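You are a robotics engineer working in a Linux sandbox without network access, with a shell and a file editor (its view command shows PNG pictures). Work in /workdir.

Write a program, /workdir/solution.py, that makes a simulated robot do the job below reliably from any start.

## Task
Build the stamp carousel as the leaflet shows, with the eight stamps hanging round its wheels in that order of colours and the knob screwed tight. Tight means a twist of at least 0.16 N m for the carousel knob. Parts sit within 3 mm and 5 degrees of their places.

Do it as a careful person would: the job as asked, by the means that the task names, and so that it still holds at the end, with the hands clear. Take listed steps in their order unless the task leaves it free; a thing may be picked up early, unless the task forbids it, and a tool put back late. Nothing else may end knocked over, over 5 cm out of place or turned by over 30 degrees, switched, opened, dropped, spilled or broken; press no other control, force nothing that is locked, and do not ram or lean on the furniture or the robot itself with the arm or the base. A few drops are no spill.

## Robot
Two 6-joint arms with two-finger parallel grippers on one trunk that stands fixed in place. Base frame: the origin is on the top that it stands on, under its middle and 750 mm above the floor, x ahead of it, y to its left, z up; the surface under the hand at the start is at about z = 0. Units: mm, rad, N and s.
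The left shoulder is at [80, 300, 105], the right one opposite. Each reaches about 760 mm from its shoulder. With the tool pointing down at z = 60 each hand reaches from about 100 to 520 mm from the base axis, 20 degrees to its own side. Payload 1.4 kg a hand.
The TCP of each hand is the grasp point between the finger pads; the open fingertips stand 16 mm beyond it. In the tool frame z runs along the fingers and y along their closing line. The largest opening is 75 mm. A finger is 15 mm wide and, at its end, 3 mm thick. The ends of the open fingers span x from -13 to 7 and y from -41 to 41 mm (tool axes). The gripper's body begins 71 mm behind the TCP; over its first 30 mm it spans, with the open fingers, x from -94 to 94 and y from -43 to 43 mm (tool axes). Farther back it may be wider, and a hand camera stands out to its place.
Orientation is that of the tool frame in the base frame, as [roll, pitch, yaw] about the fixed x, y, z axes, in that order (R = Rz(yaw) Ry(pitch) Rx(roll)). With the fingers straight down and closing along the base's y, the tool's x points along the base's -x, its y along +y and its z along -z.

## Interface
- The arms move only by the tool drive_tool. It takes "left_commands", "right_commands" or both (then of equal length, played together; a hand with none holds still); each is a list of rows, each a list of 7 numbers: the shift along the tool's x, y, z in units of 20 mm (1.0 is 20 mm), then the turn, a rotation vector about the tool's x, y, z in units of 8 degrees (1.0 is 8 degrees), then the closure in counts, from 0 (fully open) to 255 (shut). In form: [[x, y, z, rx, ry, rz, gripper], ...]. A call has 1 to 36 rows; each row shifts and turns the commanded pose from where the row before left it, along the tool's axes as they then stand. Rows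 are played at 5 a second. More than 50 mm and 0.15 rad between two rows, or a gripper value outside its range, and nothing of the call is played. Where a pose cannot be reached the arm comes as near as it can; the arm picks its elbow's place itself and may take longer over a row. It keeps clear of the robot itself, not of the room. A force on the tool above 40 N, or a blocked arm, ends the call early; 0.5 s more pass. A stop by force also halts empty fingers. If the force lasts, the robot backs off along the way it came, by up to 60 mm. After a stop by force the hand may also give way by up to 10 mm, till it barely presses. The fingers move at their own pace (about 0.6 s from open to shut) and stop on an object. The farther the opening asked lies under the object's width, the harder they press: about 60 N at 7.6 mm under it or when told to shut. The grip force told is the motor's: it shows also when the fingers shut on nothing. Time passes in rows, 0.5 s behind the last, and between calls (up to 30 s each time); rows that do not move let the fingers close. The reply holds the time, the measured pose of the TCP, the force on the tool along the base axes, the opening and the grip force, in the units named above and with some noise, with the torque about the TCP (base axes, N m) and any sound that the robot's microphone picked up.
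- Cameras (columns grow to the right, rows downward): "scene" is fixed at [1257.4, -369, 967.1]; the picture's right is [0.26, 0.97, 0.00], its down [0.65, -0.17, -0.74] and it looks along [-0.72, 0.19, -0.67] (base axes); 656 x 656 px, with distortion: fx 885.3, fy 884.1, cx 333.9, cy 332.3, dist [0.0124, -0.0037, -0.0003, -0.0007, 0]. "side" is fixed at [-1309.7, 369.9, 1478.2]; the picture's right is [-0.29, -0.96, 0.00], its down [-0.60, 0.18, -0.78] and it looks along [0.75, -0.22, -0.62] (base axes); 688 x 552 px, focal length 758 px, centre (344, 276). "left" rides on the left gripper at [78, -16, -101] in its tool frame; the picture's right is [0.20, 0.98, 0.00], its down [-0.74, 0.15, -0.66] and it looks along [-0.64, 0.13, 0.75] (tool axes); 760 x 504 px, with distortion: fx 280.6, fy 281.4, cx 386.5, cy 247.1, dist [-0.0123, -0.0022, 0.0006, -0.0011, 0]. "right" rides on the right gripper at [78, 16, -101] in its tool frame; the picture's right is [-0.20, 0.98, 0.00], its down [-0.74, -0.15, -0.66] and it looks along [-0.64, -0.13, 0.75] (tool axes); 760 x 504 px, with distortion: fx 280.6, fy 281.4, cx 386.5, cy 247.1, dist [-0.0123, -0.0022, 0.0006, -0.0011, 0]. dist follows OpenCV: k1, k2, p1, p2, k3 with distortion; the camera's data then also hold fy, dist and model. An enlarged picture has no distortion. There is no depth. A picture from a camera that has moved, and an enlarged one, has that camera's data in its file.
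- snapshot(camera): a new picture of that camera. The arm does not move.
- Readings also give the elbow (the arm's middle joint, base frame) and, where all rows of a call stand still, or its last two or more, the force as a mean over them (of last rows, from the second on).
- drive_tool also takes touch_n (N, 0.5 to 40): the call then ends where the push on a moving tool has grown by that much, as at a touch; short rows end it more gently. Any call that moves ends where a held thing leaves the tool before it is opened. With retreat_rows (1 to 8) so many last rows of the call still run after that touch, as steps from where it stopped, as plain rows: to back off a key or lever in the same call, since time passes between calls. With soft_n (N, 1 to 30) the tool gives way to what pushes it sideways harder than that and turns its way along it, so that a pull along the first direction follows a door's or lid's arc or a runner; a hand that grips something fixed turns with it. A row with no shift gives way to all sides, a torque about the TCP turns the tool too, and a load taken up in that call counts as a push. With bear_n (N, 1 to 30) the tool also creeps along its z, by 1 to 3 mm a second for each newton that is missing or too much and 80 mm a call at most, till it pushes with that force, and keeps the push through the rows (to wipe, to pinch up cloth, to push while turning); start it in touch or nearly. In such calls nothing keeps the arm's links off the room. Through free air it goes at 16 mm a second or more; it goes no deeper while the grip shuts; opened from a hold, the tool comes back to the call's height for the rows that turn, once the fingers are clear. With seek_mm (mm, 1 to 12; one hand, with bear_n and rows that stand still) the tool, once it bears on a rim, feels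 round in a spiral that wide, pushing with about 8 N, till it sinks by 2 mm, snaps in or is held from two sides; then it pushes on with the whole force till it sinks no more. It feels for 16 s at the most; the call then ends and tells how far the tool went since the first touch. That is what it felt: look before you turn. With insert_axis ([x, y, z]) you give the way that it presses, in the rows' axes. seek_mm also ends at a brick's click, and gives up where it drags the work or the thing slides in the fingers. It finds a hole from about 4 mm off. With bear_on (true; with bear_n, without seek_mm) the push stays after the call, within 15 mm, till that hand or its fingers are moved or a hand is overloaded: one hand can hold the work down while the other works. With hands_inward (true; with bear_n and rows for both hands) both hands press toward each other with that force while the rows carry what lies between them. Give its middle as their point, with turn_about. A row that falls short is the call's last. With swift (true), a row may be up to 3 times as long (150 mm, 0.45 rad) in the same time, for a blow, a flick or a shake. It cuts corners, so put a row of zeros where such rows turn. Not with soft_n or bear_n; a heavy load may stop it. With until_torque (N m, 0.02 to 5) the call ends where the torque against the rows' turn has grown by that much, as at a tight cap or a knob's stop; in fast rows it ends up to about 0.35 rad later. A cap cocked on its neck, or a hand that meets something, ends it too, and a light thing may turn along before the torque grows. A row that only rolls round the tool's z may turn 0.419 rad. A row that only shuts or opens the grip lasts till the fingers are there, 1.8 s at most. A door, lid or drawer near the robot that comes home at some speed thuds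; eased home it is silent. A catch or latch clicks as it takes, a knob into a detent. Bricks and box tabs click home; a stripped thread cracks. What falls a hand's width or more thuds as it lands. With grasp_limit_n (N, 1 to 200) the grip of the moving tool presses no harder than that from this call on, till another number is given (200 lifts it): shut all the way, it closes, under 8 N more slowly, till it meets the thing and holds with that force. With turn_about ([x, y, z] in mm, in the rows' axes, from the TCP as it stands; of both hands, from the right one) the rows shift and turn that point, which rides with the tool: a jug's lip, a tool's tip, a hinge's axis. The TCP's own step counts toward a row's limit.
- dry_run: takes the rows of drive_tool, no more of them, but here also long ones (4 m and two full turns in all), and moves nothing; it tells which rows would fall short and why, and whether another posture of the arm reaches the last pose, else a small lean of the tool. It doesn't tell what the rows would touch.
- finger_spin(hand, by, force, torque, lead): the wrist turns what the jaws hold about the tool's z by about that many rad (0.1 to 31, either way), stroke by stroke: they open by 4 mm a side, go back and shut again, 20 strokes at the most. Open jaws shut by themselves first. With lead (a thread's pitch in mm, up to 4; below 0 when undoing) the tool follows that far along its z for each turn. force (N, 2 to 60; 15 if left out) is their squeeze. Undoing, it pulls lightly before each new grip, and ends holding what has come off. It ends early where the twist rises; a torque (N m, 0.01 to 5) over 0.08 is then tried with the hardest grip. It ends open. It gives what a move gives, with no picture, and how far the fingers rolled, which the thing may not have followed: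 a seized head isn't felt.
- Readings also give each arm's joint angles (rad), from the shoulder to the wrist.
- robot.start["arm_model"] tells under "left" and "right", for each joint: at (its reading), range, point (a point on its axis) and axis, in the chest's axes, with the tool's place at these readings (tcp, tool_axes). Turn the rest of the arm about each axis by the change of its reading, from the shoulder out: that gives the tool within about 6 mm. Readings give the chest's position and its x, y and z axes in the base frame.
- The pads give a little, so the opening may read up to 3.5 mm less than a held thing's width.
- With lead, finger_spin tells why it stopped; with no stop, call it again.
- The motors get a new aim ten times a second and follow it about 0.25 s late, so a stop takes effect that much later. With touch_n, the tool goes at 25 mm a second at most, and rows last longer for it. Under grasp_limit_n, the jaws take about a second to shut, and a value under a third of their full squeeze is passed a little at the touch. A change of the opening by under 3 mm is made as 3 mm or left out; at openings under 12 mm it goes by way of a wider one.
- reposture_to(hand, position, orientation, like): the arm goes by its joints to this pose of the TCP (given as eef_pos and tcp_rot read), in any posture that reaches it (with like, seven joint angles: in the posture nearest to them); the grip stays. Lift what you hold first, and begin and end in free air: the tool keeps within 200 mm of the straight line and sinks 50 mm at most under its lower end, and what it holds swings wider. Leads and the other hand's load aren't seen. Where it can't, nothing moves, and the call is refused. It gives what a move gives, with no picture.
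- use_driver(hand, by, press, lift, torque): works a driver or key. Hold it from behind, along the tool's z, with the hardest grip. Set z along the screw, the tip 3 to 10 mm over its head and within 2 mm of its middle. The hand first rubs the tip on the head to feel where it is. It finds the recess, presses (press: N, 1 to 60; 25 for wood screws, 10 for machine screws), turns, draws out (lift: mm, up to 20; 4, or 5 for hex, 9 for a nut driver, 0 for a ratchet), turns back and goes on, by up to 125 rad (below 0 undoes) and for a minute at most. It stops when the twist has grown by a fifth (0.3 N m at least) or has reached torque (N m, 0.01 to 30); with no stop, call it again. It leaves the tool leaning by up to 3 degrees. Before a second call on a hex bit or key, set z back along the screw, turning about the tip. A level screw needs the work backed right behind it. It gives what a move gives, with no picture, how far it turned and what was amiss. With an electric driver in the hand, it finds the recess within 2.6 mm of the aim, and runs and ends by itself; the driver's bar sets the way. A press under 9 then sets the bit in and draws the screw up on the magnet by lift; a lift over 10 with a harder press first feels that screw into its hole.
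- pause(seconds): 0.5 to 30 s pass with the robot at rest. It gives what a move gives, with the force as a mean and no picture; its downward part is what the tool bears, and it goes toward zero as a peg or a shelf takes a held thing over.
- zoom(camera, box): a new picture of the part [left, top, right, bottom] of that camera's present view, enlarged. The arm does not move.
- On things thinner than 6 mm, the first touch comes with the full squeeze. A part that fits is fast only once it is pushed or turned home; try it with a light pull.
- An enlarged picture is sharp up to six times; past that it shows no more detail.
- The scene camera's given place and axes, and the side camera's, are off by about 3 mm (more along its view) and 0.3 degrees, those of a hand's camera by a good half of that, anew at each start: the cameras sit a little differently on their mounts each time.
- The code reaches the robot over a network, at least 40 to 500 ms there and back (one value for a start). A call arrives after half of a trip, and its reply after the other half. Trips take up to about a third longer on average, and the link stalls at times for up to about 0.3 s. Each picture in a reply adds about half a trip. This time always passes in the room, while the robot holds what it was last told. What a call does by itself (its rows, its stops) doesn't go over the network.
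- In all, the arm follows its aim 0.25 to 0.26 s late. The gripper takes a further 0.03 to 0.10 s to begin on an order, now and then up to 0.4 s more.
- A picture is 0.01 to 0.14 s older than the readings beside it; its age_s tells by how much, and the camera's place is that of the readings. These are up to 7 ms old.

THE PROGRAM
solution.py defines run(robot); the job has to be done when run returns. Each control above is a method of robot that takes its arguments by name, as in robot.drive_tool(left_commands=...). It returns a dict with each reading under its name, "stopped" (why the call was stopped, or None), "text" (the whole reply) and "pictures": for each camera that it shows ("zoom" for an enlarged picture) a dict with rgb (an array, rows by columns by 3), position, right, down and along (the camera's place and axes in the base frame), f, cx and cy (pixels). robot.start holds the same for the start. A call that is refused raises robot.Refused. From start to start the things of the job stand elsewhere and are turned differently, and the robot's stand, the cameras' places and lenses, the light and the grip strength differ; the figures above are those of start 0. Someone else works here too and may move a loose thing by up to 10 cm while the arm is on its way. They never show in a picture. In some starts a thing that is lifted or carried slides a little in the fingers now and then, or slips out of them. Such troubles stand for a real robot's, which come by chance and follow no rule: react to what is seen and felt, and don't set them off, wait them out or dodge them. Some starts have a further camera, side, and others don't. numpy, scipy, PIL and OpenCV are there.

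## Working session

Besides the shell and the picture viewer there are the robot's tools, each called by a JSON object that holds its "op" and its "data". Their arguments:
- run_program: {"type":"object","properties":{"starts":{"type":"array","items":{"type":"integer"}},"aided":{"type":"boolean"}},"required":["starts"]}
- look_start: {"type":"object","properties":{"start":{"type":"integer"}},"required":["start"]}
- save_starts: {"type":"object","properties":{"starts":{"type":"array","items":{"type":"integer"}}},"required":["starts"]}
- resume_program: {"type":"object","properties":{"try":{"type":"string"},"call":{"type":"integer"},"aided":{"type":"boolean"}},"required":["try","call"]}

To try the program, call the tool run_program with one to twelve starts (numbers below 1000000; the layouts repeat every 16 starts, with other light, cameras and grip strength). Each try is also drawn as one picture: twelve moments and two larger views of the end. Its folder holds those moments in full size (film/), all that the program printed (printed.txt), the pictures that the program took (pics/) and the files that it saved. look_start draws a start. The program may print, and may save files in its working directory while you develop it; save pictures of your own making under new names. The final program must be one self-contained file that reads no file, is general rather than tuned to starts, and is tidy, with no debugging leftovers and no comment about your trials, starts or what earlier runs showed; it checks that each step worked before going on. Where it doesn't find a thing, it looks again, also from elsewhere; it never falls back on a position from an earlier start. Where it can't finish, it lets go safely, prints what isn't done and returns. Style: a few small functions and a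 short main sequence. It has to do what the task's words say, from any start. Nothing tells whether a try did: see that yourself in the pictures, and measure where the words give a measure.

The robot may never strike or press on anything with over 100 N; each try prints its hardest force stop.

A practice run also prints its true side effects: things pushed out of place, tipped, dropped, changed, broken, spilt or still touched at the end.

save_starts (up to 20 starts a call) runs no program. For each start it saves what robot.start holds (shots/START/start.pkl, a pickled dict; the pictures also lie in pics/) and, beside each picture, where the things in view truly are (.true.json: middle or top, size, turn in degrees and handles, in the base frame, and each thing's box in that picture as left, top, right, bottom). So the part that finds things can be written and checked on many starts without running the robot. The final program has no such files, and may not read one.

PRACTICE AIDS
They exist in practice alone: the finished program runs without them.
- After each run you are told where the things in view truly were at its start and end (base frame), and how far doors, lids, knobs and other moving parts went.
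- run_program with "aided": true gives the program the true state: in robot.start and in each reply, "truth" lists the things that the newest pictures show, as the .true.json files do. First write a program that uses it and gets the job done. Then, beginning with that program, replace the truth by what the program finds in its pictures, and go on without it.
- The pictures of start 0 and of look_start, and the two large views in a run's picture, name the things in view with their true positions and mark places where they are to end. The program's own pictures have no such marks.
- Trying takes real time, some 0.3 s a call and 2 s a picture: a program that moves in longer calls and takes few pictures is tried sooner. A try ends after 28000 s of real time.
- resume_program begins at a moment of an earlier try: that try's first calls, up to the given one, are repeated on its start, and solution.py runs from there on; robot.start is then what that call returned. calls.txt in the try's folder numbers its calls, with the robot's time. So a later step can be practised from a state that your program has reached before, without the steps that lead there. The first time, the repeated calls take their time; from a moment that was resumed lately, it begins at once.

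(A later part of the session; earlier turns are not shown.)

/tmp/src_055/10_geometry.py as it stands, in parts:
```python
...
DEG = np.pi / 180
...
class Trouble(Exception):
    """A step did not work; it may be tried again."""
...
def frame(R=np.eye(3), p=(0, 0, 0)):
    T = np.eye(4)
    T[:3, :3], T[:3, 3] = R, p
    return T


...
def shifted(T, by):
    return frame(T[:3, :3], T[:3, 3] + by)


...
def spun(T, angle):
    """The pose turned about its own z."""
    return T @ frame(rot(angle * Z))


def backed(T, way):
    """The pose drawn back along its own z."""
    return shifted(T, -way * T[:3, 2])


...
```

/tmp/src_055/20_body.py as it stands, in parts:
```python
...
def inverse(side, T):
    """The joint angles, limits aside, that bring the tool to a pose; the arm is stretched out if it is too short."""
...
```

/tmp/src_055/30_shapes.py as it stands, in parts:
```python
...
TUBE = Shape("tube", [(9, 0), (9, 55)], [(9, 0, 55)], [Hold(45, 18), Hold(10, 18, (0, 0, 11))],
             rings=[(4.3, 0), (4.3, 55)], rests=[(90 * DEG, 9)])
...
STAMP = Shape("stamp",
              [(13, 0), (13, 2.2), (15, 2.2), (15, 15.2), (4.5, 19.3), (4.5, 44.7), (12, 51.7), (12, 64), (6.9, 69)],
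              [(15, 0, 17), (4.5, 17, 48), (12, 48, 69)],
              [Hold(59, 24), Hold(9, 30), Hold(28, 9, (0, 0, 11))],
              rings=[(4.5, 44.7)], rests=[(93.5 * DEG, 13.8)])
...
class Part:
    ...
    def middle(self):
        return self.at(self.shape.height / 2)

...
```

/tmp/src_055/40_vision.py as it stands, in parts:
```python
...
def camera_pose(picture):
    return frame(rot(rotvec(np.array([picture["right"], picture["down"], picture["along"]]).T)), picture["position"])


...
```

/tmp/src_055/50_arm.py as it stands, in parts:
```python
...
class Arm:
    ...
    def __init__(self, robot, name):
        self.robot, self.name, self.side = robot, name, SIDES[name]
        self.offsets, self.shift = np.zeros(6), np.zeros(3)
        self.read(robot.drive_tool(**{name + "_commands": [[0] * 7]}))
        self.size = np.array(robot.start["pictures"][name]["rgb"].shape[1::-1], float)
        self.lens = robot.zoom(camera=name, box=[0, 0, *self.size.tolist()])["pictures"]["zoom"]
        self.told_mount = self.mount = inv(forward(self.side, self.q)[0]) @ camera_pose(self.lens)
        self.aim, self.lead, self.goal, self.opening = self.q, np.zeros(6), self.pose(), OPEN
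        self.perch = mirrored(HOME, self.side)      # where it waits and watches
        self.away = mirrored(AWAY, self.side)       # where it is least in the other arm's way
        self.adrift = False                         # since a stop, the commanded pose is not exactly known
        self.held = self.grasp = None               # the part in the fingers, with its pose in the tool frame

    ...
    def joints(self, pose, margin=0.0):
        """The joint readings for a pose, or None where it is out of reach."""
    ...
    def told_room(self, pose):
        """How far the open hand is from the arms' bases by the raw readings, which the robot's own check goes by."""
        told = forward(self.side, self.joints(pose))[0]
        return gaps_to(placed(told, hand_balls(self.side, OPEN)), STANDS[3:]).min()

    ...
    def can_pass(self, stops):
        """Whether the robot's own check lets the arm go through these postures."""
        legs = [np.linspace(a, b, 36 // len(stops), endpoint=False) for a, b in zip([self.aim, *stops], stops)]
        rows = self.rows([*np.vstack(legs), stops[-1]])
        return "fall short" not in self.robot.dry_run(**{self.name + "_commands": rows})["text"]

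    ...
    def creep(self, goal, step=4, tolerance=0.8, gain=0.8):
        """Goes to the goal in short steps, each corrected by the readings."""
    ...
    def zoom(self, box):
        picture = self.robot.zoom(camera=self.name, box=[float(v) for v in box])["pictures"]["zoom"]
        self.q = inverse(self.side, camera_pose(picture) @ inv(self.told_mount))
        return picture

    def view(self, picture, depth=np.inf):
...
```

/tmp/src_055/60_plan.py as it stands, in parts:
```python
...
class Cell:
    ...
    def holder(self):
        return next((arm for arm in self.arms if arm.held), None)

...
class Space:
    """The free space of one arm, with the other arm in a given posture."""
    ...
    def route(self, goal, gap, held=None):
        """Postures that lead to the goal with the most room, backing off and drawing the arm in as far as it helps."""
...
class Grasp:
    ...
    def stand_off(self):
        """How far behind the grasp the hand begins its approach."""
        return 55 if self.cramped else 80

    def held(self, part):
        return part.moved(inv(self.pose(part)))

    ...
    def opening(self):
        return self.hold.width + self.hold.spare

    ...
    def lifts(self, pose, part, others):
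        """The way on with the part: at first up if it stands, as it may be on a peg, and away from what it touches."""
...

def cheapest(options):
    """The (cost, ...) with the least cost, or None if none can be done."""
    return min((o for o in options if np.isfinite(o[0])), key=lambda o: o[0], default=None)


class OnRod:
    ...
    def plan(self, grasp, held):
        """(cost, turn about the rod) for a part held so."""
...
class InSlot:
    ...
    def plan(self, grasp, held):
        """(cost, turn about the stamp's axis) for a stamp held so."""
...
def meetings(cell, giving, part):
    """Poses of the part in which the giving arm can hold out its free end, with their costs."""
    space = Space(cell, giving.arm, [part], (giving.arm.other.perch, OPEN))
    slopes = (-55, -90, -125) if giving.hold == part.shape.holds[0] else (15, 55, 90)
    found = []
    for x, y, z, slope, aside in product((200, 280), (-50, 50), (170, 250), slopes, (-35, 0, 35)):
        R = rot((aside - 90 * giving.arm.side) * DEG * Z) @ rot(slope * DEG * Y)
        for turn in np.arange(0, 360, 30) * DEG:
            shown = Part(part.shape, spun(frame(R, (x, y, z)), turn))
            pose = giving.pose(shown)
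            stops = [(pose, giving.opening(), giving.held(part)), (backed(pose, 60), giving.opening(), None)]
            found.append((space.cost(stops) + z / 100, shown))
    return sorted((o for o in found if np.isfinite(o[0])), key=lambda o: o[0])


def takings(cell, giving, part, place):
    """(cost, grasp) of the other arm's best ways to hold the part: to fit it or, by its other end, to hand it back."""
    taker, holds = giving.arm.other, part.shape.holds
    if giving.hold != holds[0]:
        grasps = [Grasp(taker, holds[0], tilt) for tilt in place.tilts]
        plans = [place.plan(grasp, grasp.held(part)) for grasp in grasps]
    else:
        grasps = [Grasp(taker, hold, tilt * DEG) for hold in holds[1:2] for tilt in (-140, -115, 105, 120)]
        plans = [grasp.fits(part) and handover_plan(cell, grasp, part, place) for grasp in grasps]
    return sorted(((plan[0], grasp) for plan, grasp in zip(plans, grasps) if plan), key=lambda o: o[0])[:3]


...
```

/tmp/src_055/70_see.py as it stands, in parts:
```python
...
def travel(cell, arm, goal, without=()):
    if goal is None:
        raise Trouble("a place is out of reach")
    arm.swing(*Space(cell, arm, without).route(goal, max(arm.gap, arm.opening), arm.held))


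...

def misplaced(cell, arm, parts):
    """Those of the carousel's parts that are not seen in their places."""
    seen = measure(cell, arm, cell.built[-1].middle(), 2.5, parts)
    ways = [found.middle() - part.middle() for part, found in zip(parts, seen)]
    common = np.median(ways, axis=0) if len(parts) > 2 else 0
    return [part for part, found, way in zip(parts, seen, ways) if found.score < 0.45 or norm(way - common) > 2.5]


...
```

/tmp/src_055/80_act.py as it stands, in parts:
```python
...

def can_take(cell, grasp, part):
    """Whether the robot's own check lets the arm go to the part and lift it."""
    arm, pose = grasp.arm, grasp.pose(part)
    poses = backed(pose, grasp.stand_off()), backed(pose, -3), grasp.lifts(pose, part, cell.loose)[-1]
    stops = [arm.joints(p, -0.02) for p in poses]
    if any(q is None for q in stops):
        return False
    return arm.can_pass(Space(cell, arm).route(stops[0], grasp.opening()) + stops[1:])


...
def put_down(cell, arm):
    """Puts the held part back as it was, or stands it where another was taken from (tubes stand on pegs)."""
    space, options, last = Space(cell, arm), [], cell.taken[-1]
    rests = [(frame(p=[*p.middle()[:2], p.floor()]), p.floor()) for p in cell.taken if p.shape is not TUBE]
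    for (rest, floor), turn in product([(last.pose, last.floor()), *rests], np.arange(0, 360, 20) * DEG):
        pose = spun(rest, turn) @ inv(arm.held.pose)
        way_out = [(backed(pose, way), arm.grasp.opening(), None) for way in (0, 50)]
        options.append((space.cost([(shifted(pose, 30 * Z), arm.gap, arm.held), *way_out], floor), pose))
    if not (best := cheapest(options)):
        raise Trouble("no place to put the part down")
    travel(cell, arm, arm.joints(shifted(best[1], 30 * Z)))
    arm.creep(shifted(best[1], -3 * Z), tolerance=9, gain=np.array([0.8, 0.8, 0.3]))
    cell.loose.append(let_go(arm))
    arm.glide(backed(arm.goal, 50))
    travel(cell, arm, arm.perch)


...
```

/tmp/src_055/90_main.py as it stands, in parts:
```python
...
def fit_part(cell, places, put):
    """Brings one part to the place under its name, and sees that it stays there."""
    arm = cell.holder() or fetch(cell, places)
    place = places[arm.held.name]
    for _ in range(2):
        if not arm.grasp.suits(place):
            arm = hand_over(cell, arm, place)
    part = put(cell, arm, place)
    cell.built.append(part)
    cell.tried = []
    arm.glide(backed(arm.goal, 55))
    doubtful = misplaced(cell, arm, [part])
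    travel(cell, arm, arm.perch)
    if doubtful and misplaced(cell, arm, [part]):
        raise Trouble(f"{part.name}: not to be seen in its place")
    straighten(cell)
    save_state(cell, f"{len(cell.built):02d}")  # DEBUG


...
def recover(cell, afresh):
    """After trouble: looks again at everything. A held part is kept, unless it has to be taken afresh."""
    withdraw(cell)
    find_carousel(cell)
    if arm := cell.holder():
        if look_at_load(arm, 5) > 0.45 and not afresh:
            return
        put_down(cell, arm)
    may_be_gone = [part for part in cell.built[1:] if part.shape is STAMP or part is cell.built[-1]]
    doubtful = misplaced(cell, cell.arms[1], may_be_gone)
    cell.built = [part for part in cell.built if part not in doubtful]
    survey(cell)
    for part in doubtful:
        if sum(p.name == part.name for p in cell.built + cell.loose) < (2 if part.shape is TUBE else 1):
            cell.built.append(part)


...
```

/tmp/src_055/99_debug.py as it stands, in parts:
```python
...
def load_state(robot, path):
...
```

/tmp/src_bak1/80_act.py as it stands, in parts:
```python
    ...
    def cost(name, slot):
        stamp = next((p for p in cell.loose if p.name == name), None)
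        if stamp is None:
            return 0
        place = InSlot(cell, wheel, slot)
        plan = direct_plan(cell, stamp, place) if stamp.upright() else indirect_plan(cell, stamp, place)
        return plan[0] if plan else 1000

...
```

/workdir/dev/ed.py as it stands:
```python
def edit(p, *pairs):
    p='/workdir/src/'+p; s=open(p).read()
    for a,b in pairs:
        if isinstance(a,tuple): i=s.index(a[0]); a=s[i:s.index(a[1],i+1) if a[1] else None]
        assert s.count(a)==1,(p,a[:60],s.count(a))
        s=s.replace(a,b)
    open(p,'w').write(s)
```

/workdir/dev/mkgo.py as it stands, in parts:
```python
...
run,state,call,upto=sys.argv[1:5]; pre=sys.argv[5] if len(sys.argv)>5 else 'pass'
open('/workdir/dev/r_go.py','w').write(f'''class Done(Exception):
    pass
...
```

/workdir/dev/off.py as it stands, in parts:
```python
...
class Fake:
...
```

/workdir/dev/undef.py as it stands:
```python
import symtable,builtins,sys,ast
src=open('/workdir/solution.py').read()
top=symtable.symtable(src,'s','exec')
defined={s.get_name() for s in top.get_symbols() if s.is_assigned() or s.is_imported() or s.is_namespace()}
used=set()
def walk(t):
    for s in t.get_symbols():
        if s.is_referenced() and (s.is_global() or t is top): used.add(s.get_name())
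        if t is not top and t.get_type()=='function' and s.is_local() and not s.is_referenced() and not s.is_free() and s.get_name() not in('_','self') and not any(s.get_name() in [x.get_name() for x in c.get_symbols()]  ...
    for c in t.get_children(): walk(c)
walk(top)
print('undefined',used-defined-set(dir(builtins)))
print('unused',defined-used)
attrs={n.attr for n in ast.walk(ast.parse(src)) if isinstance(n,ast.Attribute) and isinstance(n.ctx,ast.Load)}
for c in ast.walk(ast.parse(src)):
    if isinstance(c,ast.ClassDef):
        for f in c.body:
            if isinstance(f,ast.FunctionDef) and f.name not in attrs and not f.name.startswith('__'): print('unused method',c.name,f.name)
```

```bash
cd /workdir && cat > /tmp/e1.py <<'EOF'
import sys; sys.path.insert(0,'/workdir/dev')
from ed import edit
edit('50_arm.py',
('''        picture = self.robot.zoom(camera=self.name, box=[float(v) for v in box])["pictures"]["zoom"]
        self.q = inverse(self.side, camera_pose(picture) @ inv(self.told_mount))
        return picture
''','''        return self.robot.zoom(camera=self.name, box=[float(v) for v in box])["pictures"]["zoom"]
'''),
('''        self.lens = robot.zoom(camera=name, box=[0, 0, *self.size.tolist()])["pictures"]["zoom"]
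''','''        self.lens = self.zoom([0, 0, *self.size])
'''))
edit('70_see.py',
('''def misplaced(cell, arm, parts):
    """Those of the carousel's parts that are not seen in their places."""
''','''def misplaced(cell, arm, parts, slack=2.5):
    """Those of the carousel's parts that are not seen within the slack of their places."""
'''),
('''if found.score < 0.45 or norm(way - common) > 2.5]''','''if found.score < 0.45 or norm(way - common) > slack]'''))
edit('90_main.py',
('''    doubtful = misplaced(cell, arm, [part])
    travel(cell, arm, arm.perch)
    if doubtful and misplaced(cell, arm, [part]):
''','''    slack = 2.5 if part.shape is STAMP else 4
    doubtful = misplaced(cell, arm, [part], slack)
    travel(cell, arm, arm.perch)
    if doubtful and misplaced(cell, arm, [part], slack):
'''),
('''misplaced(cell, cell.arms[1], may_be_gone)''','''misplaced(cell, cell.arms[1], may_be_gone, slack=np.inf)'''))
edit('60_plan.py',
('''def cheapest(options):
    """The (cost, ...) with the least cost, or None if none can be done."""
    return min((o for o in options if np.isfinite(o[0])), key=lambda o: o[0], default=None)
''','''def ranked(options):
    """Those of the (cost, ...) that can be done, cheapest first."""
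    return sorted((option for option in options if np.isfinite(option[0])), key=lambda option: option[0])


def cheapest(options):
    return next(iter(ranked(options)), None)
'''),
('''    return sorted((o for o in found if np.isfinite(o[0])), key=lambda o: o[0])
''','''    return ranked(found)
'''),
('''    return sorted(((plan[0], grasp) for plan, grasp in zip(plans, grasps) if plan), key=lambda o: o[0])[:3]
''','''    return ranked((plan[0], grasp) for plan, grasp in zip(plans, grasps) if plan)[:3]
'''))
edit('80_act.py',
('''    if not (best := cheapest(options)):
        raise Trouble("no place to put the part down")
    travel(cell, arm, arm.joints(shifted(best[1], 30 * Z)))
    arm.creep(shifted(best[1], -3 * Z), tolerance=9, gain=np.array([0.8, 0.8, 0.3]))
''','''    for _, pose in ranked(options):
        above, *onward = (arm.joints(p, -0.1) for p in (shifted(pose, 30 * Z), shifted(pose, -8 * Z), backed(pose, 50)))
        if arm.told_room(pose) > 5 and arm.can_pass(space.route(above, arm.gap, arm.held) + onward):
            break
    else:
        raise Trouble("no place to put the part down")
    travel(cell, arm, above)
    arm.creep(shifted(pose, -3 * Z), tolerance=9, gain=np.array([0.8, 0.8, 0.3]))
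'''))
EOF
python3 /tmp/e1.py && python3 build.py && python3 dev/undef.py | tail -2; cat dev/p1.py; ls dev | tr '\n' ' '
```

```text
2163 lines
undefined set()
unused {'load_state', 'run'}
from off import *
import off
st=pickle.load(open('../shots/0/start.pkl','rb'))
def mk(s):
    c=Cell(Fake(st)); P=layout(s); c.built=[p for p in P if p.shape is FOOT]; c.loose=[p for p in P if p.shape is not FOOT]; c.note_places()
    for a in c.arms: a.perch=a.q=a.aim=perch_for(a,c.built[0])
    return c
def show(p): return 'NONE' if p is None else f"{p[1].arm.name[0]}{p[1].tilt/DEG:.0f}:{p[1].cost:.0f}+{p[0]-p[1].cost:.0f}"
if __name__=='__main__':
  for s in range(int(sys.argv[1]),16,2):
    c=mk(s); t=time.time(); out=f"{s} "+str([(a.perch/DEG).round().astype(int).tolist()[:4] for a in c.arms])
    for sh,h in ((TUBE,16),(LARGE_WHEEL,71),(TUBE,93),(SMALL_WHEEL,148),(KNOB,178)):
        pl=OnRod(c,h); opts=[(direct_plan(c,p,pl),p) for p in c.loose if p.shape is sh]
        out+=' | '+' '.join(show(o) for o,p in opts)
        p=min(opts,key=lambda o:o[0][0] if o[0] else 1e9)[1]; c.loose.remove(p); p.pose=pl.seat(); c.built.append(p)
        if sh is SMALL_WHEEL: c.loose=[p for p in c.loose if p.shape is not STAMP]
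    print(out,round(time.time()-t),flush=True)
__pycache__ b1.py b10.py b11.py b2.py b3.py b4.py b5.py b6.py b7.py b8.py b9.py base.py c1.py c2.py c3.py cams.pkl collect.py corr30.pkl corr44.pkl dbg e1.py e2.py ed.py f1.py far.py far_left.pkl far_right.pkl feet.pkl feet2.pkl g1.py g2.py k0.py k1.py k2.py k3.py k4.py k5.py k6.py k7.py k8.py k9.py kin.py lim.py m1.py main1.py mc.py mc0.py mkgo.py mont.py off.py p1.py p10.py p11.py p2.py p3.py p4.py p5.py p6.py p7.py p8.py p9.py q1.py q10.py q11.py q12.py q13.py q14.py q15.py q16.py q2.py q20.py q21.py q22.py q23.py q24.py q3.py q4.py q5.py q6.py q7.py q8.py q9.py r_dry.py r_go.py r_knob.py r_probe.py r_q.py s1.py s2.py s3.py s5.py s6.py s7.py sum.sh sv.py sync.py t1.py t10.py t11.py t12.py t13.py t14.py t15.py t2.py t3.py t4.py t5.py t6.py t7.py t8.py t9.py undef.py v0.py vis.py 
```

```bash
cd /workdir && cat > /tmp/e1.py <<'EOF'
import sys; sys.path.insert(0,'/workdir/dev')
from ed import edit
edit('80_act.py',
('''        above, *onward = (arm.joints(p, -0.1) for p in (shifted(pose, 30 * Z), shifted(pose, -8 * Z), backed(pose, 50)))
''','''        above, *onward = (arm.joints(p) for p in (shifted(pose, 30 * Z), pose, backed(pose, 50)))
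'''))
EOF
python3 /tmp/e1.py && python3 build.py && cd dev && cat > q25.py <<'EOF'
from p1 import *
cell=load_state(Fake(st),'../runs/055_start4006/state_trouble1.pkl')
arm=cell.holder()
space, options, last = Space(cell, arm), [], cell.taken[-1]
rests = [(frame(p=[*p.middle()[:2], p.floor()]), p.floor()) for p in cell.taken if p.shape is not TUBE]
for (rest, floor), turn in product([(last.pose, last.floor()), *rests], np.arange(0, 360, 20) * DEG):
    pose = spun(rest, turn) @ inv(arm.held.pose)
    way_out = [(backed(pose, way), arm.grasp.opening(), None) for way in (0, 50)]
    options.append((space.cost([(shifted(pose, 30 * Z), arm.gap, arm.held), *way_out], floor), pose))
for c,p in ranked(options): print(round(c,1),p[:3,3],round(arm.told_room(p),1),arm.joints(p)/DEG)
EOF
python3 q25.py
```

```text
2163 lines
12.1 [226.94 170.15  37.79] 56.1 [-56.55 -36.18 159.4   22.18 -34.79 -34.12]
13.5 [228.79 167.41  37.79] 86.2 [-61.95 -20.08 148.94  36.5  -46.67 -64.13]
14.7 [227.96 179.61  37.79] 36.9 [-14.2  -36.31 158.97  25.12  37.41  44.16]
15.0 [ 87.16 129.67  37.96] 39.5 [-45.5  -30.42 153.68  49.99  48.47  80.76]
15.5 [147.77   3.78  34.14] 102.9 [-74.13 -14.46 152.03  -4.    -5.    -1.37]
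15.8 [150.15   6.07  34.14] 102.9 [-64.71 -13.52 150.79  -1.58  17.04  18.37]
16.1 [231.46 165.46  37.79] 96.7 [-62.34  -4.15 136.09  56.18 -48.76 -94.53]
16.7 [153.18   7.41  34.14] 131.5 [-57.2   -7.45 143.66   9.84  35.58  41.22]
17.5 [212.39  29.71  33.31] 103.2 [-56.1  -13.33 151.33  -4.07   8.62  10.49]
17.5 [210.94  26.75  33.31] 115.2 [-65.32 -12.2  150.3   -3.33 -13.35  -8.92]
18.2 [214.78  32.01  33.31] 121.6 [-47.69  -9.26 146.5    3.65  28.98  31.57]
18.2 [210.59  23.46  33.31] 151.7 [-72.55  -6.37 143.56   6.09 -32.31 -30.33]
18.3 [156.47   7.63  34.14] 176.7 [-53.05   2.89 130.8   31.51  46.78  69.87]
18.8 [166.1   73.19  32.98] 61.2 [-72.63 -29.84 160.11   5.95 -18.72 -14.09]
19.2 [169.93  78.45  32.98] 58.1 [-48.33 -27.53 158.03  10.13  28.54  31.05]
19.5 [217.8   33.34  33.31] 161.7 [-42.26  -0.67 135.74  21.52  43.41  57.74]
19.9 [165.75  69.91  32.98] 103.8 [-81.14 -19.98 152.58  15.54 -37.47 -38.75]
20.7 [172.96  79.79  32.98] 99.5 [-41.06 -15.82 148.29  25.17  43.91  59.24]
21.2 [221.09  33.57  33.31] 188.9 [-40.11  11.54 120.17  47.64  49.13  88.87]
22.8 [ 383.95 -266.39   33.61] 193.1 [-61.81  65.68  36.1   32.47 -10.71  -6.54]
22.9 [176.25  80.01  32.98] 124.7 [-38.49  -1.26 134.46  48.    49.19  91.33]
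32.9 [ 77.   122.85  37.96] 37.8 [-109.11  -44.41  160.45   37.93  -41.61  -47.72]
40.6 [230.34 181.9   37.79] 79.5 [ -8.31 -19.4  148.09  41.44  48.09  76.58]
48.4 [ 76.65 119.56  37.96] 48.5 [-112.69  -23.98  150.43   50.62  -48.74  -79.87]
51.3 [167.55  76.16  32.98] 41.7 [-60.16 -33.02 161.97   4.66   5.54   7.82]
```

```bash
cd /workdir && cat > /tmp/e1.py <<'EOF'
import sys; sys.path.insert(0,'/workdir/dev')
from ed import edit
edit('80_act.py',
('''        above, *onward = (arm.joints(p) for p in (shifted(pose, 30 * Z), pose, backed(pose, 50)))
        if arm.told_room(pose) > 5 and arm.can_pass(space.route(above, arm.gap, arm.held) + onward):
''','''        if can_reach(cell, arm, (shifted(pose, 30 * Z), shifted(pose, -10 * Z), backed(pose, 50)), arm.gap):
'''),
('''    travel(cell, arm, above)
''','''    travel(cell, arm, arm.joints(shifted(pose, 30 * Z)))
'''),
('''def can_take(cell, grasp, part):
    """Whether the robot's own check lets the arm go to the part and lift it."""
    arm, pose = grasp.arm, grasp.pose(part)
    poses = backed(pose, grasp.stand_off()), backed(pose, -3), grasp.lifts(pose, part, cell.loose)[-1]
    stops = [arm.joints(p, -0.02) for p in poses]
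    if any(q is None for q in stops):
        return False
    return arm.can_pass(Space(cell, arm).route(stops[0], grasp.opening()) + stops[1:])
''','''def can_reach(cell, arm, poses, gap):
    """Whether the robot's own check lets the arm go to the first pose, and on through the others."""
    stops = [arm.joints(pose, -0.02) for pose in poses]
    if any(q is None for q in stops):
        return False
    return arm.can_pass(Space(cell, arm).route(stops[0], gap, arm.held) + stops[1:])


def can_take(cell, grasp, part):
    pose = grasp.pose(part)
    poses = backed(pose, grasp.stand_off()), backed(pose, -3), grasp.lifts(pose, part, cell.loose)[-1]
    return can_reach(cell, grasp.arm, poses, grasp.opening())
'''))
EOF
python3 /tmp/e1.py && python3 build.py && python3 dev/undef.py | tail -2; rm -rf /tmp/src_059; cp -r src /tmp/src_059
```

```text
2166 lines
undefined set()
unused {'run', 'load_state'}
```

{"op": "run_program", "data": {"starts": [5008,5009,5011,5012,5019,5014], "aided": true}}

```text
start 5008: the program ran to its end; ended at 1750 s after 1307 calls; force stops 0; side effects: none; picture: runs/059_start5008/film.png
truly, at the start (base frame, mm): carousel foot middle [353.0, -38.0, 91.0], turned -147.0 degrees; spacer tube middle [177.0, -24.0, 36.0], turned -154.0 degrees; large stamp wheel middle [253.0, 201.0, 19.0], turned -135.0 degrees; urgent stamp middle [462.0, -249.0, 43.0], turned -43.0 degrees; shipped stamp middle [136.0, 45.0, 43.0], turned 147.0 degrees; checked stamp middle [466.0, -341.0, 43.0], turned -43.0 degrees; draft stamp middle [178.0, 85.0, 43.0], turned 43.0 degrees; void stamp middle [51.0, -68.0, 14.0], turned -56.0 degrees; spacer tube middle [636.0, -227.0, 36.0], turned 31.0 degrees; small stamp wheel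 middle [571.0, -123.0, 19.0], turned 132.0 degrees; filed stamp middle [141.0, -47.0, 43.0], turned -38.0 degrees; received stamp middle [418.0, -297.0, 43.0], turned -43.0 degrees; export stamp middle [510.0, -293.0, 43.0], turned -43.0 degrees; carousel knob middle [620.0, -268.0, 20.0], turned 60.0 degrees; tape roll middle [403.0, 382.0, 24.0], turned -135.0 degrees; right stamp board middle [541.0, -260.0, 12.0], turned -43.0 degrees
truly, at the end (base frame, mm): carousel foot middle [352.0, -39.0, 91.0], turned -147.0 degrees; spacer tube middle [352.0, -39.0, 123.0], turned -84.0 degrees; large stamp wheel middle [351.0, -39.0, 84.0], turned 171.0 degrees; urgent stamp middle [403.0, -30.0, 65.0], turned -53.0 degrees; shipped stamp middle [359.0, 13.0, 65.0], turned 169.0 degrees; checked stamp middle [305.0, -15.0, 65.0], turned 22.0 degrees; draft stamp middle [315.0, -75.0, 65.0], turned 23.0 degrees; void stamp middle [376.0, -85.0, 65.0], turned 94.0 degrees; spacer tube middle [351.0, -39.0, 46.0], turned 33.0 degrees; small stamp wheel middle [351.0, -39.0, 161.0], turned 100.0 degrees; filed stamp middle [390.0, -32.0, 142.0], turned -52.0 degrees; received stamp middle [327.0, -9.0, 142.0], turned 51.0 degrees; export stamp middle [339.0, -75.0, 142.0], turned 14.0 degrees; carousel knob middle [352.0, -39.0, 185.0], turned 88.0 degrees; left stamp board middle [205.0, 99.0, 12.0], turned -45.0 degrees; tape roll middle [403.0, 382.0, 24.0], turned -135.0 degrees
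Trouble: the right arm was stopped: the part slipped out of its fingers
The carousel is built and its knob is tight.

start 5009: the program ran to its end; ended at 1162 s after 658 calls; force stops 0; side effects: sc draft is still touched; picture: runs/059_start5009/film.png
truly, at the start (base frame, mm): carousel foot middle [324.0, -73.0, 91.0], turned -48.0 degrees; spacer tube middle [106.0, 92.0, 36.0], turned -45.0 degrees; large stamp wheel middle [253.0, 147.0, 19.0], turned -45.0 degrees; urgent stamp middle [440.0, -272.0, 43.0], turned -34.0 degrees; shipped stamp middle [62.0, 126.0, 35.0], turned -119.0 degrees; checked stamp middle [458.0, -362.0, 43.0], turned -34.0 degrees; draft stamp middle [107.0, 1.0, 43.0], turned -103.0 degrees; void stamp middle [103.0, -105.0, 14.0], turned 134.0 degrees; spacer tube middle [626.0, -272.0, 36.0], turned -65.0 degrees; small stamp wheel middle [536.0, -199.0, 19.0], turned -34.0 degrees; filed stamp middle [191.0, 59.0, 43.0], turned -89.0 degrees; received stamp middle [404.0, -326.0, 43.0], turned -34.0 degrees; export stamp middle [494.0, -308.0, 43.0], turned -34.0 degrees; carousel knob middle [665.0, -227.0, 20.0], turned 142.0 degrees; tape roll middle [403.0, 382.0, 24.0], turned -135.0 degrees; right stamp board middle [519.0, -270.0, 12.0], turned -34.0 degrees
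truly, at the end (base frame, mm): carousel foot middle [324.0, -73.0, 91.0], turned -48.0 degrees; spacer tube middle [324.0, -73.0, 46.0], turned -102.0 degrees; large stamp wheel middle [324.0, -74.0, 84.0], turned -90.0 degrees; urgent stamp middle [272.0, -74.0, 65.0], turned 28.0 degrees; shipped stamp middle [307.0, -123.0, 65.0], turned 164.0 degrees; checked stamp middle [366.0, -105.0, 65.0], turned 65.0 degrees; draft stamp middle [154.0, 154.0, 274.0], turned -133.0 degrees; void stamp middle [308.0, -26.0, 65.0], turned 2.0 degrees; spacer tube middle [626.0, -272.0, 36.0], turned -65.0 degrees; small stamp wheel middle [536.0, -199.0, 19.0], turned -34.0 degrees; filed stamp middle [209.0, 9.0, 22.0], turned -171.0 degrees; received stamp middle [404.0, -326.0, 43.0], turned -34.0 degrees; export stamp middle [494.0, -308.0, 43.0], turned -34.0 degrees; carousel knob middle [665.0, -227.0, 20.0], turned 142.0 degrees; left stamp board middle [205.0, 99.0, 12.0], turned -45.0 degrees; tape roll middle [403.0, 382.0, 24.0], turned -135.0 degrees
Trouble: the left arm was stopped: the part slipped out of its fingers
Trouble: the left arm was stopped: the part slipped out of its fingers
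Trouble: a part is not where it was
Trouble: a part is not where it was
Trouble: no place to put the part down
Trouble: a part is not where it was
Trouble: no place to put the part down
Not done (no place to put the part down). Not fitted: tube, small wheel, orange, purple, white, yellow, knob. The knob may not be tight.

start 5011: the program ran to its end; ended at 1913 s after 1319 calls; force stops 0; side effects: none; picture: runs/059_start5011/film.png
truly, at the start (base frame, mm): carousel foot middle [339.0, -49.0, 91.0], turned -143.0 degrees; spacer tube middle [141.0, 8.0, 36.0], turned 114.0 degrees; large stamp wheel middle [253.0, 147.0, 19.0], turned -45.0 degrees; urgent stamp middle [455.0, -228.0, 43.0], turned -44.0 degrees; shipped stamp middle [173.0, -25.0, 43.0], turned -45.0 degrees; checked stamp middle [456.0, -320.0, 43.0], turned -44.0 degrees; draft stamp middle [62.0, 145.0, 35.0], turned -60.0 degrees; void stamp middle [163.0, 89.0, 43.0], turned 83.0 degrees; spacer tube middle [527.0, -340.0, 36.0], turned -44.0 degrees; small stamp wheel middle [599.0, -131.0, 19.0], turned 41.0 degrees; filed stamp middle [219.0, 21.0, 43.0], turned -45.0 degrees; received stamp middle [409.0, -274.0, 43.0], turned -44.0 degrees; export stamp middle [655.0, -234.0, 43.0], turned -9.0 degrees; carousel knob middle [595.0, -280.0, 20.0], turned -44.0 degrees; tape roll middle [403.0, 382.0, 24.0], turned -135.0 degrees; right stamp board middle [533.0, -241.0, 12.0], turned -44.0 degrees
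truly, at the end (base frame, mm): carousel foot middle [340.0, -55.0, 91.0], turned -150.0 degrees; spacer tube middle [340.0, -55.0, 123.0], turned 112.0 degrees; large stamp wheel middle [341.0, -55.0, 84.0], turned -72.0 degrees; urgent stamp middle [390.0, -71.0, 65.0], turned 10.0 degrees; shipped stamp middle [371.0, -12.0, 65.0], turned 155.0 degrees; checked stamp middle [309.0, -12.0, 65.0], turned -43.0 degrees; draft stamp middle [291.0, -71.0, 65.0], turned -128.0 degrees; void stamp middle [341.0, -107.0, 65.0], turned 34.0 degrees; spacer tube middle [340.0, -55.0, 46.0], turned 32.0 degrees; small stamp wheel middle [340.0, -55.0, 161.0], turned 73.0 degrees; filed stamp middle [378.0, -67.0, 142.0], turned -76.0 degrees; received stamp middle [332.0, -18.0, 142.0], turned 24.0 degrees; export stamp middle [312.0, -82.0, 142.0], turned 9.0 degrees; carousel knob middle [340.0, -55.0, 185.0], turned 0.0 degrees; left stamp board middle [205.0, 99.0, 12.0], turned -45.0 degrees; tape roll middle [403.0, 382.0, 24.0], turned -135.0 degrees
Trouble: the left arm was stopped: the part slipped out of its fingers
The carousel is built and its knob is tight.

start 5012: the program ran to its end; ended at 1468 s after 1254 calls; force stops 0; side effects: none; picture: runs/059_start5012/film.png
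truly, at the start (base frame, mm): carousel foot middle [271.0, 133.0, 91.0], turned -177.0 degrees; spacer tube middle [254.0, 459.0, 28.0], turned 148.0 degrees; large stamp wheel middle [421.0, 320.0, 19.0], turned 7.0 degrees; urgent stamp middle [284.0, -68.0, 43.0], turned -93.0 degrees; shipped stamp middle [186.0, 279.0, 43.0], turned 16.0 degrees; checked stamp middle [215.0, -129.0, 43.0], turned -93.0 degrees; draft stamp middle [265.0, 256.0, 43.0], turned 72.0 degrees; void stamp middle [315.0, 291.0, 43.0], turned 85.0 degrees; spacer tube middle [246.0, -196.0, 36.0], turned -93.0 degrees; small stamp wheel middle [415.0, -69.0, 19.0], turned -6.0 degrees; filed stamp middle [219.0, 331.0, 43.0], turned -101.0 degrees; received stamp middle [219.0, -64.0, 43.0], turned -93.0 degrees; export stamp middle [430.0, -213.0, 43.0], turned -25.0 degrees; carousel knob middle [373.0, -274.0, 12.0], turned 74.0 degrees; left stamp board middle [315.0, 325.0, 12.0], turned -90.0 degrees; ballpoint pen middle [271.0, -320.0, 4.0], turned -172.0 degrees
truly, at the end (base frame, mm): carousel foot middle [271.0, 132.0, 91.0], turned -177.0 degrees; spacer tube middle [271.0, 132.0, 123.0], turned 66.0 degrees; large stamp wheel middle [271.0, 132.0, 84.0], turned -13.0 degrees; urgent stamp middle [251.0, 180.0, 65.0], turned -89.0 degrees; shipped stamp middle [220.0, 127.0, 65.0], turned 0.0 degrees; checked stamp middle [259.0, 80.0, 65.0], turned -56.0 degrees; draft stamp middle [316.0, 105.0, 65.0], turned 48.0 degrees; void stamp middle [310.0, 166.0, 65.0], turned 28.0 degrees; spacer tube middle [271.0, 132.0, 46.0], turned -74.0 degrees; small stamp wheel middle [271.0, 132.0, 161.0], turned -37.0 degrees; filed stamp middle [256.0, 167.0, 142.0], turned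 -179.0 degrees; received stamp middle [248.0, 101.0, 142.0], turned -93.0 degrees; export stamp middle [309.0, 127.0, 142.0], turned 4.0 degrees; carousel knob middle [271.0, 132.0, 185.0], turned 136.0 degrees; left stamp board middle [315.0, 325.0, 12.0], turned -90.0 degrees; right stamp board middle [325.0, -135.0, 12.0], turned -93.0 degrees
truly, parts that move: file cover turns from 0 (shut) to 178 (open) degrees: -0 at the start, -0 to -0 on the way, -0 at the end
The carousel is built and its knob is tight.

start 5019: the program ran to its end; ended at 1722 s after 1304 calls; force stops 0; side effects: none; picture: runs/059_start5019/film.png
truly, at the start (base frame, mm): carousel foot middle [358.0, 186.0, 91.0], turned 86.0 degrees; spacer tube middle [221.0, 371.0, 36.0], turned 80.0 degrees; large stamp wheel middle [442.0, 406.0, 19.0], turned -81.0 degrees; urgent stamp middle [479.0, -262.0, 14.0], turned -15.0 degrees; shipped stamp middle [296.0, 472.0, 43.0], turned 150.0 degrees; checked stamp middle [255.0, -95.0, 43.0], turned -90.0 degrees; draft stamp middle [275.0, 329.0, 43.0], turned 0.0 degrees; void stamp middle [259.0, 373.0, 43.0], turned -88.0 degrees; spacer tube middle [290.0, -160.0, 36.0], turned -90.0 degrees; small stamp wheel middle [490.0, -19.0, 19.0], turned 175.0 degrees; filed stamp middle [327.0, 310.0, 43.0], turned -88.0 degrees; received stamp middle [255.0, -30.0, 43.0], turned -90.0 degrees; export stamp middle [320.0, -95.0, 43.0], turned -90.0 degrees; carousel knob middle [453.0, -154.0, 20.0], turned 89.0 degrees; left stamp board middle [369.0, 377.0, 12.0], turned -88.0 degrees; ballpoint pen middle [321.0, -270.0, 4.0], turned -172.0 degrees
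truly, at the end (base frame, mm): carousel foot middle [359.0, 186.0, 91.0], turned 86.0 degrees; spacer tube middle [359.0, 186.0, 123.0], turned 10.0 degrees; large stamp wheel middle [359.0, 186.0, 84.0], turned -115.0 degrees; urgent stamp middle [410.0, 196.0, 65.0], turned -56.0 degrees; shipped stamp middle [365.0, 238.0, 65.0], turned 76.0 degrees; checked stamp middle [311.0, 208.0, 65.0], turned -58.0 degrees; draft stamp middle [323.0, 147.0, 65.0], turned -59.0 degrees; void stamp middle [385.0, 140.0, 65.0], turned -147.0 degrees; spacer tube middle [359.0, 185.0, 46.0], turned -26.0 degrees; small stamp wheel middle [359.0, 186.0, 161.0], turned -135.0 degrees; filed stamp middle [397.0, 196.0, 142.0], turned -109.0 degrees; received stamp middle [332.0, 213.0, 142.0], turned -44.0 degrees; export stamp middle [349.0, 148.0, 142.0], turned -72.0 degrees; carousel knob middle [359.0, 186.0, 185.0], turned 110.0 degrees; left stamp board middle [369.0, 377.0, 12.0], turned -88.0 degrees; ballpoint pen middle [321.0, -270.0, 4.0], turned -172.0 degrees
truly, parts that move: file cover turns from 0 (shut) to 178 (open) degrees: -0 at the start, -0 to -0 on the way, -0 at the end
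Trouble: the left arm was stopped: the part slipped out of its fingers
The carousel is built and its knob is tight.

start 5014: the program ran to its end; ended at 2530 s after 1566 calls; force stops 0; side effects: none; picture: runs/059_start5014/film.png
truly, at the start (base frame, mm): carousel foot middle [351.0, -51.0, 91.0], turned -57.0 degrees; spacer tube middle [112.0, 69.0, 36.0], turned -108.0 degrees; large stamp wheel middle [235.0, 173.0, 19.0], turned -37.0 degrees; urgent stamp middle [440.0, -224.0, 43.0], turned -49.0 degrees; shipped stamp middle [89.0, 116.0, 43.0], turned -91.0 degrees; checked stamp middle [434.0, -316.0, 43.0], turned -49.0 degrees; draft stamp middle [173.0, 67.0, 43.0], turned -45.0 degrees; void stamp middle [154.0, -4.0, 43.0], turned 127.0 degrees; spacer tube middle [502.0, -342.0, 36.0], turned -49.0 degrees; small stamp wheel middle [615.0, -166.0, 19.0], turned -140.0 degrees; filed stamp middle [219.0, 21.0, 43.0], turned -45.0 degrees; received stamp middle [391.0, -266.0, 43.0], turned -49.0 degrees; export stamp middle [483.0, -273.0, 43.0], turned -49.0 degrees; carousel knob middle [666.0, -312.0, 12.0], turned -117.0 degrees; right stamp board middle [517.0, -244.0, 12.0], turned -49.0 degrees; tape roll middle [403.0, 382.0, 24.0], turned -135.0 degrees
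truly, at the end (base frame, mm): carousel foot middle [351.0, -52.0, 91.0], turned -57.0 degrees; spacer tube middle [351.0, -52.0, 46.0], turned -133.0 degrees; large stamp wheel middle [351.0, -51.0, 84.0], turned -55.0 degrees; urgent stamp middle [309.0, -81.0, 65.0], turned -58.0 degrees; shipped stamp middle [366.0, -101.0, 65.0], turned -151.0 degrees; checked stamp middle [403.0, -52.0, 65.0], turned -57.0 degrees; draft stamp middle [368.0, -1.0, 65.0], turned -52.0 degrees; void stamp middle [309.0, -20.0, 65.0], turned 155.0 degrees; spacer tube middle [350.0, -52.0, 123.0], turned 46.0 degrees; small stamp wheel middle [351.0, -52.0, 161.0], turned -55.0 degrees; filed stamp middle [319.0, -74.0, 142.0], turned -111.0 degrees; received stamp middle [385.0, -68.0, 142.0], turned -36.0 degrees; export stamp middle [347.0, -13.0, 142.0], turned 4.0 degrees; carousel knob middle [351.0, -52.0, 185.0], turned 118.0 degrees; left stamp board middle [205.0, 99.0, 12.0], turned -45.0 degrees; tape roll middle [403.0, 382.0, 24.0], turned -135.0 degrees
Trouble: the left arm was stopped: the part slipped out of its fingers
Trouble: the right arm was stopped: the part slipped out of its fingers
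Trouble: the right arm was stopped: the part slipped out of its fingers
The carousel is built and its knob is tight.
```

```bash
cd /workdir; grep -n "TROUBLE\|stopped\|^plan\|gripped\|=== state\|^found\|REFUSED\|^spot\|^load" runs/059_start5009/debug.txt | cut -c1-250 | sed -n 14,170p
```

```text
53:=== state 01 call 62 time 88.5 128.8 real 225
54:plan tube 13.43 right (45, 18) 35.0 110.0 False
58:spot right [0.97] [0.09 0.5  7.26] in hand [ 4.79  0.4  98.54] [0.95 0.98 0.85 0.91]
61:spot right [0.96] [-0.59 -0.05  0.07] in hand [10.64 -0.29 54.06] [0.98 0.95 0.69 0.85]
63:spot right [0.96] [0.87 0.32 0.47] in hand [10.12 -0.5  21.56] [0.98 0.99 0.74 0.  ]
64:gripped right 16.2 18 25.5 off [-1.64 -0.2  -0.36]
65:load right 0.96 [ 0.15  0.64 -0.22] [-0.17  0.59  0.06]
85:=== state 02 call 113 time 197.5 228.4 real 364
86:plan large wheel 12.72 right (17, 24) 30.0 80.0 False
90:spot right [0.96] [ 0.98 -0.91 -0.19] in hand [ 0.26 -2.35 93.99] [0.98]
93:spot right [0.95] [-1.04  0.56  0.15] in hand [ 2.89  0.3  45.57] [0.91]
95:spot right [0.93] [ 0.11 -0.36 -1.04] in hand [ 3.68 -0.34 13.42] [0.69]
96:gripped right 23.5 24 25.7 off [ 3.26  0.92 -0.25]
97:load right 0.91 [-0.41  0.41 -0.26] [-0.07 -0.21 -0.08]
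117:=== state 03 call 162 time 276.6 309.3 real 498
118:plan yellow 16.8 left (59, 24) 50.0 260.0 False
121:spot left [0.85] [ 0.71 -6.44 -0.14] in hand [ 11.5    3.69 109.31] [1.   0.82 0.83]
124:spot left [0.81] [ 0.49 -0.53  0.59] in hand [18.11 -0.34 55.58] [0.   0.81 0.79]
126:spot left [0.86] [ 0.21 -0.5   0.26] in hand [17.84  0.66 24.5 ] [0.   0.   0.89]
127:gripped left 22.8 24 25.2 off [-0.97 -0.21 -0.37]
128:load left 0.82 [-0.12  0.07  0.44] [ 0.11 -1.16 -0.41]
131:stopped left [ -2.39  22.33  -1.89 -24.21   7.46   8.02] ['time: 367.9', "left joints allow a turn about the tool's z of: [1.571, -2.618]", 'heard: thud', 'stopped in row 21 (left hand): the held thing left the tool; the commanded pose is now the
132:TROUBLE the left arm was stopped: the part slipped out of its fingers 182
133:=== state trouble0 call 182 time 367.9 309.3 real 687
163:found small wheel [ 535.45 -203.62   15.96] [-0. -0.  1.] 0.93
164:found red [ 439.09 -275.9    41.12] [-0.  0.  1.] 0.95
165:found blue [ 60.27 126.6   38.11] [ 0. -0.  1.] 0.94
166:found white [ 405.25 -329.67   39.18] [-0.  0.  1.] 0.94
167:found purple [ 496.65 -311.67   38.71] [0. 0. 1.] 0.93
168:found orange [189.08  60.1   41.66] [0. 0. 1.] 0.91
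169:found green [ 460.26 -366.35   38.89] [0. 0. 1.] 0.88
170:found yellow [258.32 151.78  19.9 ] [-0.61  0.79 -0.06] 0.89
171:found black [  99.74 -102.61   17.61] [-0.73 -0.68 -0.05] 0.86
172:found tube [ 628.62 -276.57   31.23] [0. 0. 1.] 1.0
173:found knob [ 665.53 -229.37   16.2 ] [0. 0. 1.] 0.99
174:plan red 17.55 right (59, 24) 50.0 350.0 False
177:spot right [0.82] [0.08 0.97 3.22] in hand [ 15.94  -5.82 104.05] [0.97 0.83 0.8  0.76]
180:spot right [0.77] [ 0.5  -0.01 -0.48] in hand [18.16 -0.59 56.03] [0.96 0.76 0.69 0.84]
182:spot right [0.8] [ 1.42 -0.25 -0.89] in hand [17.32 -0.   26.06] [0.95 0.83 0.73 0.9 ]
184:gripped right 22.8 24 25.2 off [ 3.04  0.03 -0.54]
185:load right 0.81 [-1.5   0.03  0.53] [ 0.14 -1.17 -0.42]
205:=== state 04 call 281 time 423.0 552.0 real 970
206:plan green 18.58 right (59, 24) 50.0 320.0 False
209:spot right [0.85] [-1.37  0.48  1.05] in hand [ 17.54  -6.9  105.65] [0.88 0.77]
212:spot right [0.75] [ 0.91 -0.49 -0.83] in hand [17.78 -0.37 56.42] [0.86 0.74]
214:spot right [0.8] [ 0.45 -0.45  0.18] in hand [18.54  0.21 24.56] [0.89 0.75]
215:gripped right 22.8 24 25.0 off [ 1.8  -1.69  0.21]
216:load right 0.83 [-0.39 -0.18  0.07] [ 0.52 -1.48 -1.55]
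236:=== state 05 call 335 time 423.0 629.0 real 1083
237:plan blue 18.7 right (59, 24) 50.0 110.0 False
241:spot right [0.77] [-2.46  6.19  3.55] in hand [ 14.39  -0.91 106.23] [0.]
244:spot right [0.73] [-0.27  2.3  -0.46] in hand [16.81 -0.73 57.74] [0.]
246:spot right [0.74] [ 2.08 -2.17  1.94] in hand [19.49  0.04 20.4 ] [0.]
248:gripped right 22.8 24 25.3 off [ 0.15 -0.17  0.18]
249:load right 0.8 [ 0.98  0.09 -0.76] [ 0.12 -1.64 -0.45]
271:=== state 06 call 398 time 682.7 721.0 real 1186
272:plan yellow 31.6 left (9, 30) -90.0 179.52 False
275:spot left [0.81 0.44] [ 1.5  -1.07  3.  ] in hand [26.19 -0.89 87.44] [0.79]
278:spot left [0.86] [ 0.03 -0.36  1.01] in hand [25.8  -1.49 39.27] [0.]
280:spot left [0.9] [-0.37 -0.73 -0.18] in hand [24.52 -0.81  7.59] [0.]
281:gripped left 28.8 30 24.5 off [-1.58  0.27 -2.87]
282:load left 0.85 [0.03 0.36 0.42] [-0.01 -0.14  0.91]
285:stopped left [ 0.21  0.24 -0.28  0.17 -0.62 -0.12] ['time: 756.3', "left joints allow a turn about the tool's z of: [2.618, -2.618]", 'heard: thud', 'stopped in row 10 (left hand): the held thing left the tool; the commanded pose is now the measu
286:TROUBLE the left arm was stopped: the part slipped out of its fingers 420
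287:=== state trouble1 call 420 time 756.3 721.0 real 1228
319:found small wheel [ 537.53 -201.68   15.68] [ 0. -0.  1.] 0.97
320:found purple [ 495.61 -311.58   39.54] [-0.  0.  1.] 0.95
321:found white [ 404.76 -330.18   39.71] [-0.  0.  1.] 0.94
322:found black [ 100.37 -104.57   17.08] [-0.73 -0.69 -0.04] 0.9
323:found orange [207.68  10.11  19.97] [ 0.26 -0.96 -0.06] 0.88
324:found yellow [321.33  26.43  16.33] [ 0.71  0.71 -0.05] 0.85
325:found tube [ 628.67 -275.28   31.72] [0. 0. 1.] 1.0
326:found knob [ 668.37 -229.39   15.82] [0. 0. 1.] 1.0
327:plan black 36.88 right (9, 30) -90.0 -179.92 False
330:spot right [0.78 0.43] [-0.58  2.65 -2.71] in hand [27.53  2.22 93.15] [0.81]
333:spot right [0.85] [ 1.21 -0.2   1.12] in hand [26.06 -0.97 39.22] [0.]
335:spot right [0.81] [0.24 0.26 0.66] in hand [24.99  0.22  7.24] [0.]
337:gripped right 28.8 30 25.4 off [-1.05 -0.09 -0.52]
338:load right 0.8 [ 0.44  0.57 -0.77] [-0.06  0.47  0.4 ]
341:load right 0.84 [ 0.15  0.11 -0.41] [-0.03  0.61 -0.16]
343:spot left [0.83] [1.66 3.1  2.32] in hand [ 11.22   3.75 109.26] []
345:spot left [0.84] [ 1.24  0.46 -0.6 ] in hand [11.74  0.61 61.9 ] []
347:spot left [0.82] [ 0.19 -0.31 -0.51] in hand [11.72 -0.08 30.22] []
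348:gripped left 22.8 24 24.8 off [-1.8  -0.1  -0.16]
350:load left 0.86 [ 0.74  0.02 -0.56] [ 0.06 -0.59 -0.09]
370:=== state 07 call 541 time 978.8 941.6 real 1552
371:plan yellow 46.63 left (28, 9) 90.0 344.0 False
374:spot left [0.78 0.5 ] [ 1.2  -2.29 -3.79] in hand [-7.35 -1.7  96.19] [0.88 0.   0.26 0.   0.   0.   0.21 0.74]
377:spot left [0.88] [-0.12 -0.83  1.  ] in hand [-5.31 -0.38 42.21] [0.06 0.   0.57 0.   0.   0.   0.32 0.  ]
379:spot left [0.81] [-0.76 -0.17 -0.27] in hand [-6.06  1.03 11.48] [0.5  0.   0.19 0.   0.   0.   0.5  0.  ]
380:gripped left 7.8 9 37.8 off [ 0.4   0.14 -0.57]
381:load left 0.8 [-0.5  -0.01  0.23] [-0.02 -0.18  1.21]
384:load left 0.66 [-0.1   0.12  0.18] [-0.02  0.08 -0.24]
386:spot right [0.93] [0.9  2.48 0.69] in hand [  1.82  -0.14 111.35] [0.39 0.34 0.53 0.28]
388:spot right [1.] [ 0.01 -0.62 -1.59] in hand [ 2.65 -0.68 64.54] [0.33 0.59 0.62 0.34]
390:spot right [0.44] [-0.11  0.03 -0.35] in hand [ 3.99  0.27 32.7 ] [0.65 0.22 0.42 0.18]
391:TROUBLE a part is not where it was 584
392:=== state trouble2 call 584 time 1020.7 1045.9 real 1653
400:load left 0.77 [ 0.15 -0.11 -0.45] [ 0.02 -0.28  0.35]
403:load left 0.75 [ 0.09 -0.25 -0.08] [0.05 0.06 0.42]
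405:spot right [0.94] [-0.8   1.47 -1.41] in hand [  4.5   -3.42 113.05] [0.19 0.51 0.59 0.38]
407:spot right [1.] [-0.67 -0.1  -0.64] in hand [ 3.54 -0.34 64.59] [0.59 0.69 0.77 0.35]
409:spot right [0.] [0. 0. 0.] in hand [ 4.37 -0.48 32.36] [0.36 0.46 0.48 0.37]
410:TROUBLE a part is not where it was 611
411:=== state trouble3 call 611 time 1069.1 1090.4 real 1727
419:load left 0.72 [-0.01  0.19 -0.05] [-0.03 -0.13 -0.49]
420:TROUBLE no place to put the part down 621
421:=== state trouble4 call 621 time 1105.7 1106.9 real 1750
429:load left 0.71 [-0.03  0.1   0.1 ] [-0.02  0.15 -0.24]
432:load left 0.76 [2.61 0.04 2.  ] [-0.01 -1.3   0.14]
434:spot right [0.96] [ 1.    1.68 -1.8 ] in hand [  0.45  -2.69 113.  ] [0.53 0.27 0.28 0.31]
436:spot right [1.] [ 0.13 -1.52  0.2 ] in hand [ 1.96 -0.08 63.88] [0.38 0.44 0.35 0.31]
438:spot right [0.] [0. 0. 0.] in hand [ 3.8   0.05 32.75] [0.42 0.26 0.25 0.  ]
439:TROUBLE a part is not where it was 648
440:=== state trouble5 call 648 time 1125.6 1145.6 real 1787
448:load left 0.75 [-0.04  0.18  0.02] [-0.04 -0.07 -0.38]
449:TROUBLE no place to put the part down 658
450:=== state trouble6 call 658 time 1160.3 1161.5 real 1804
```

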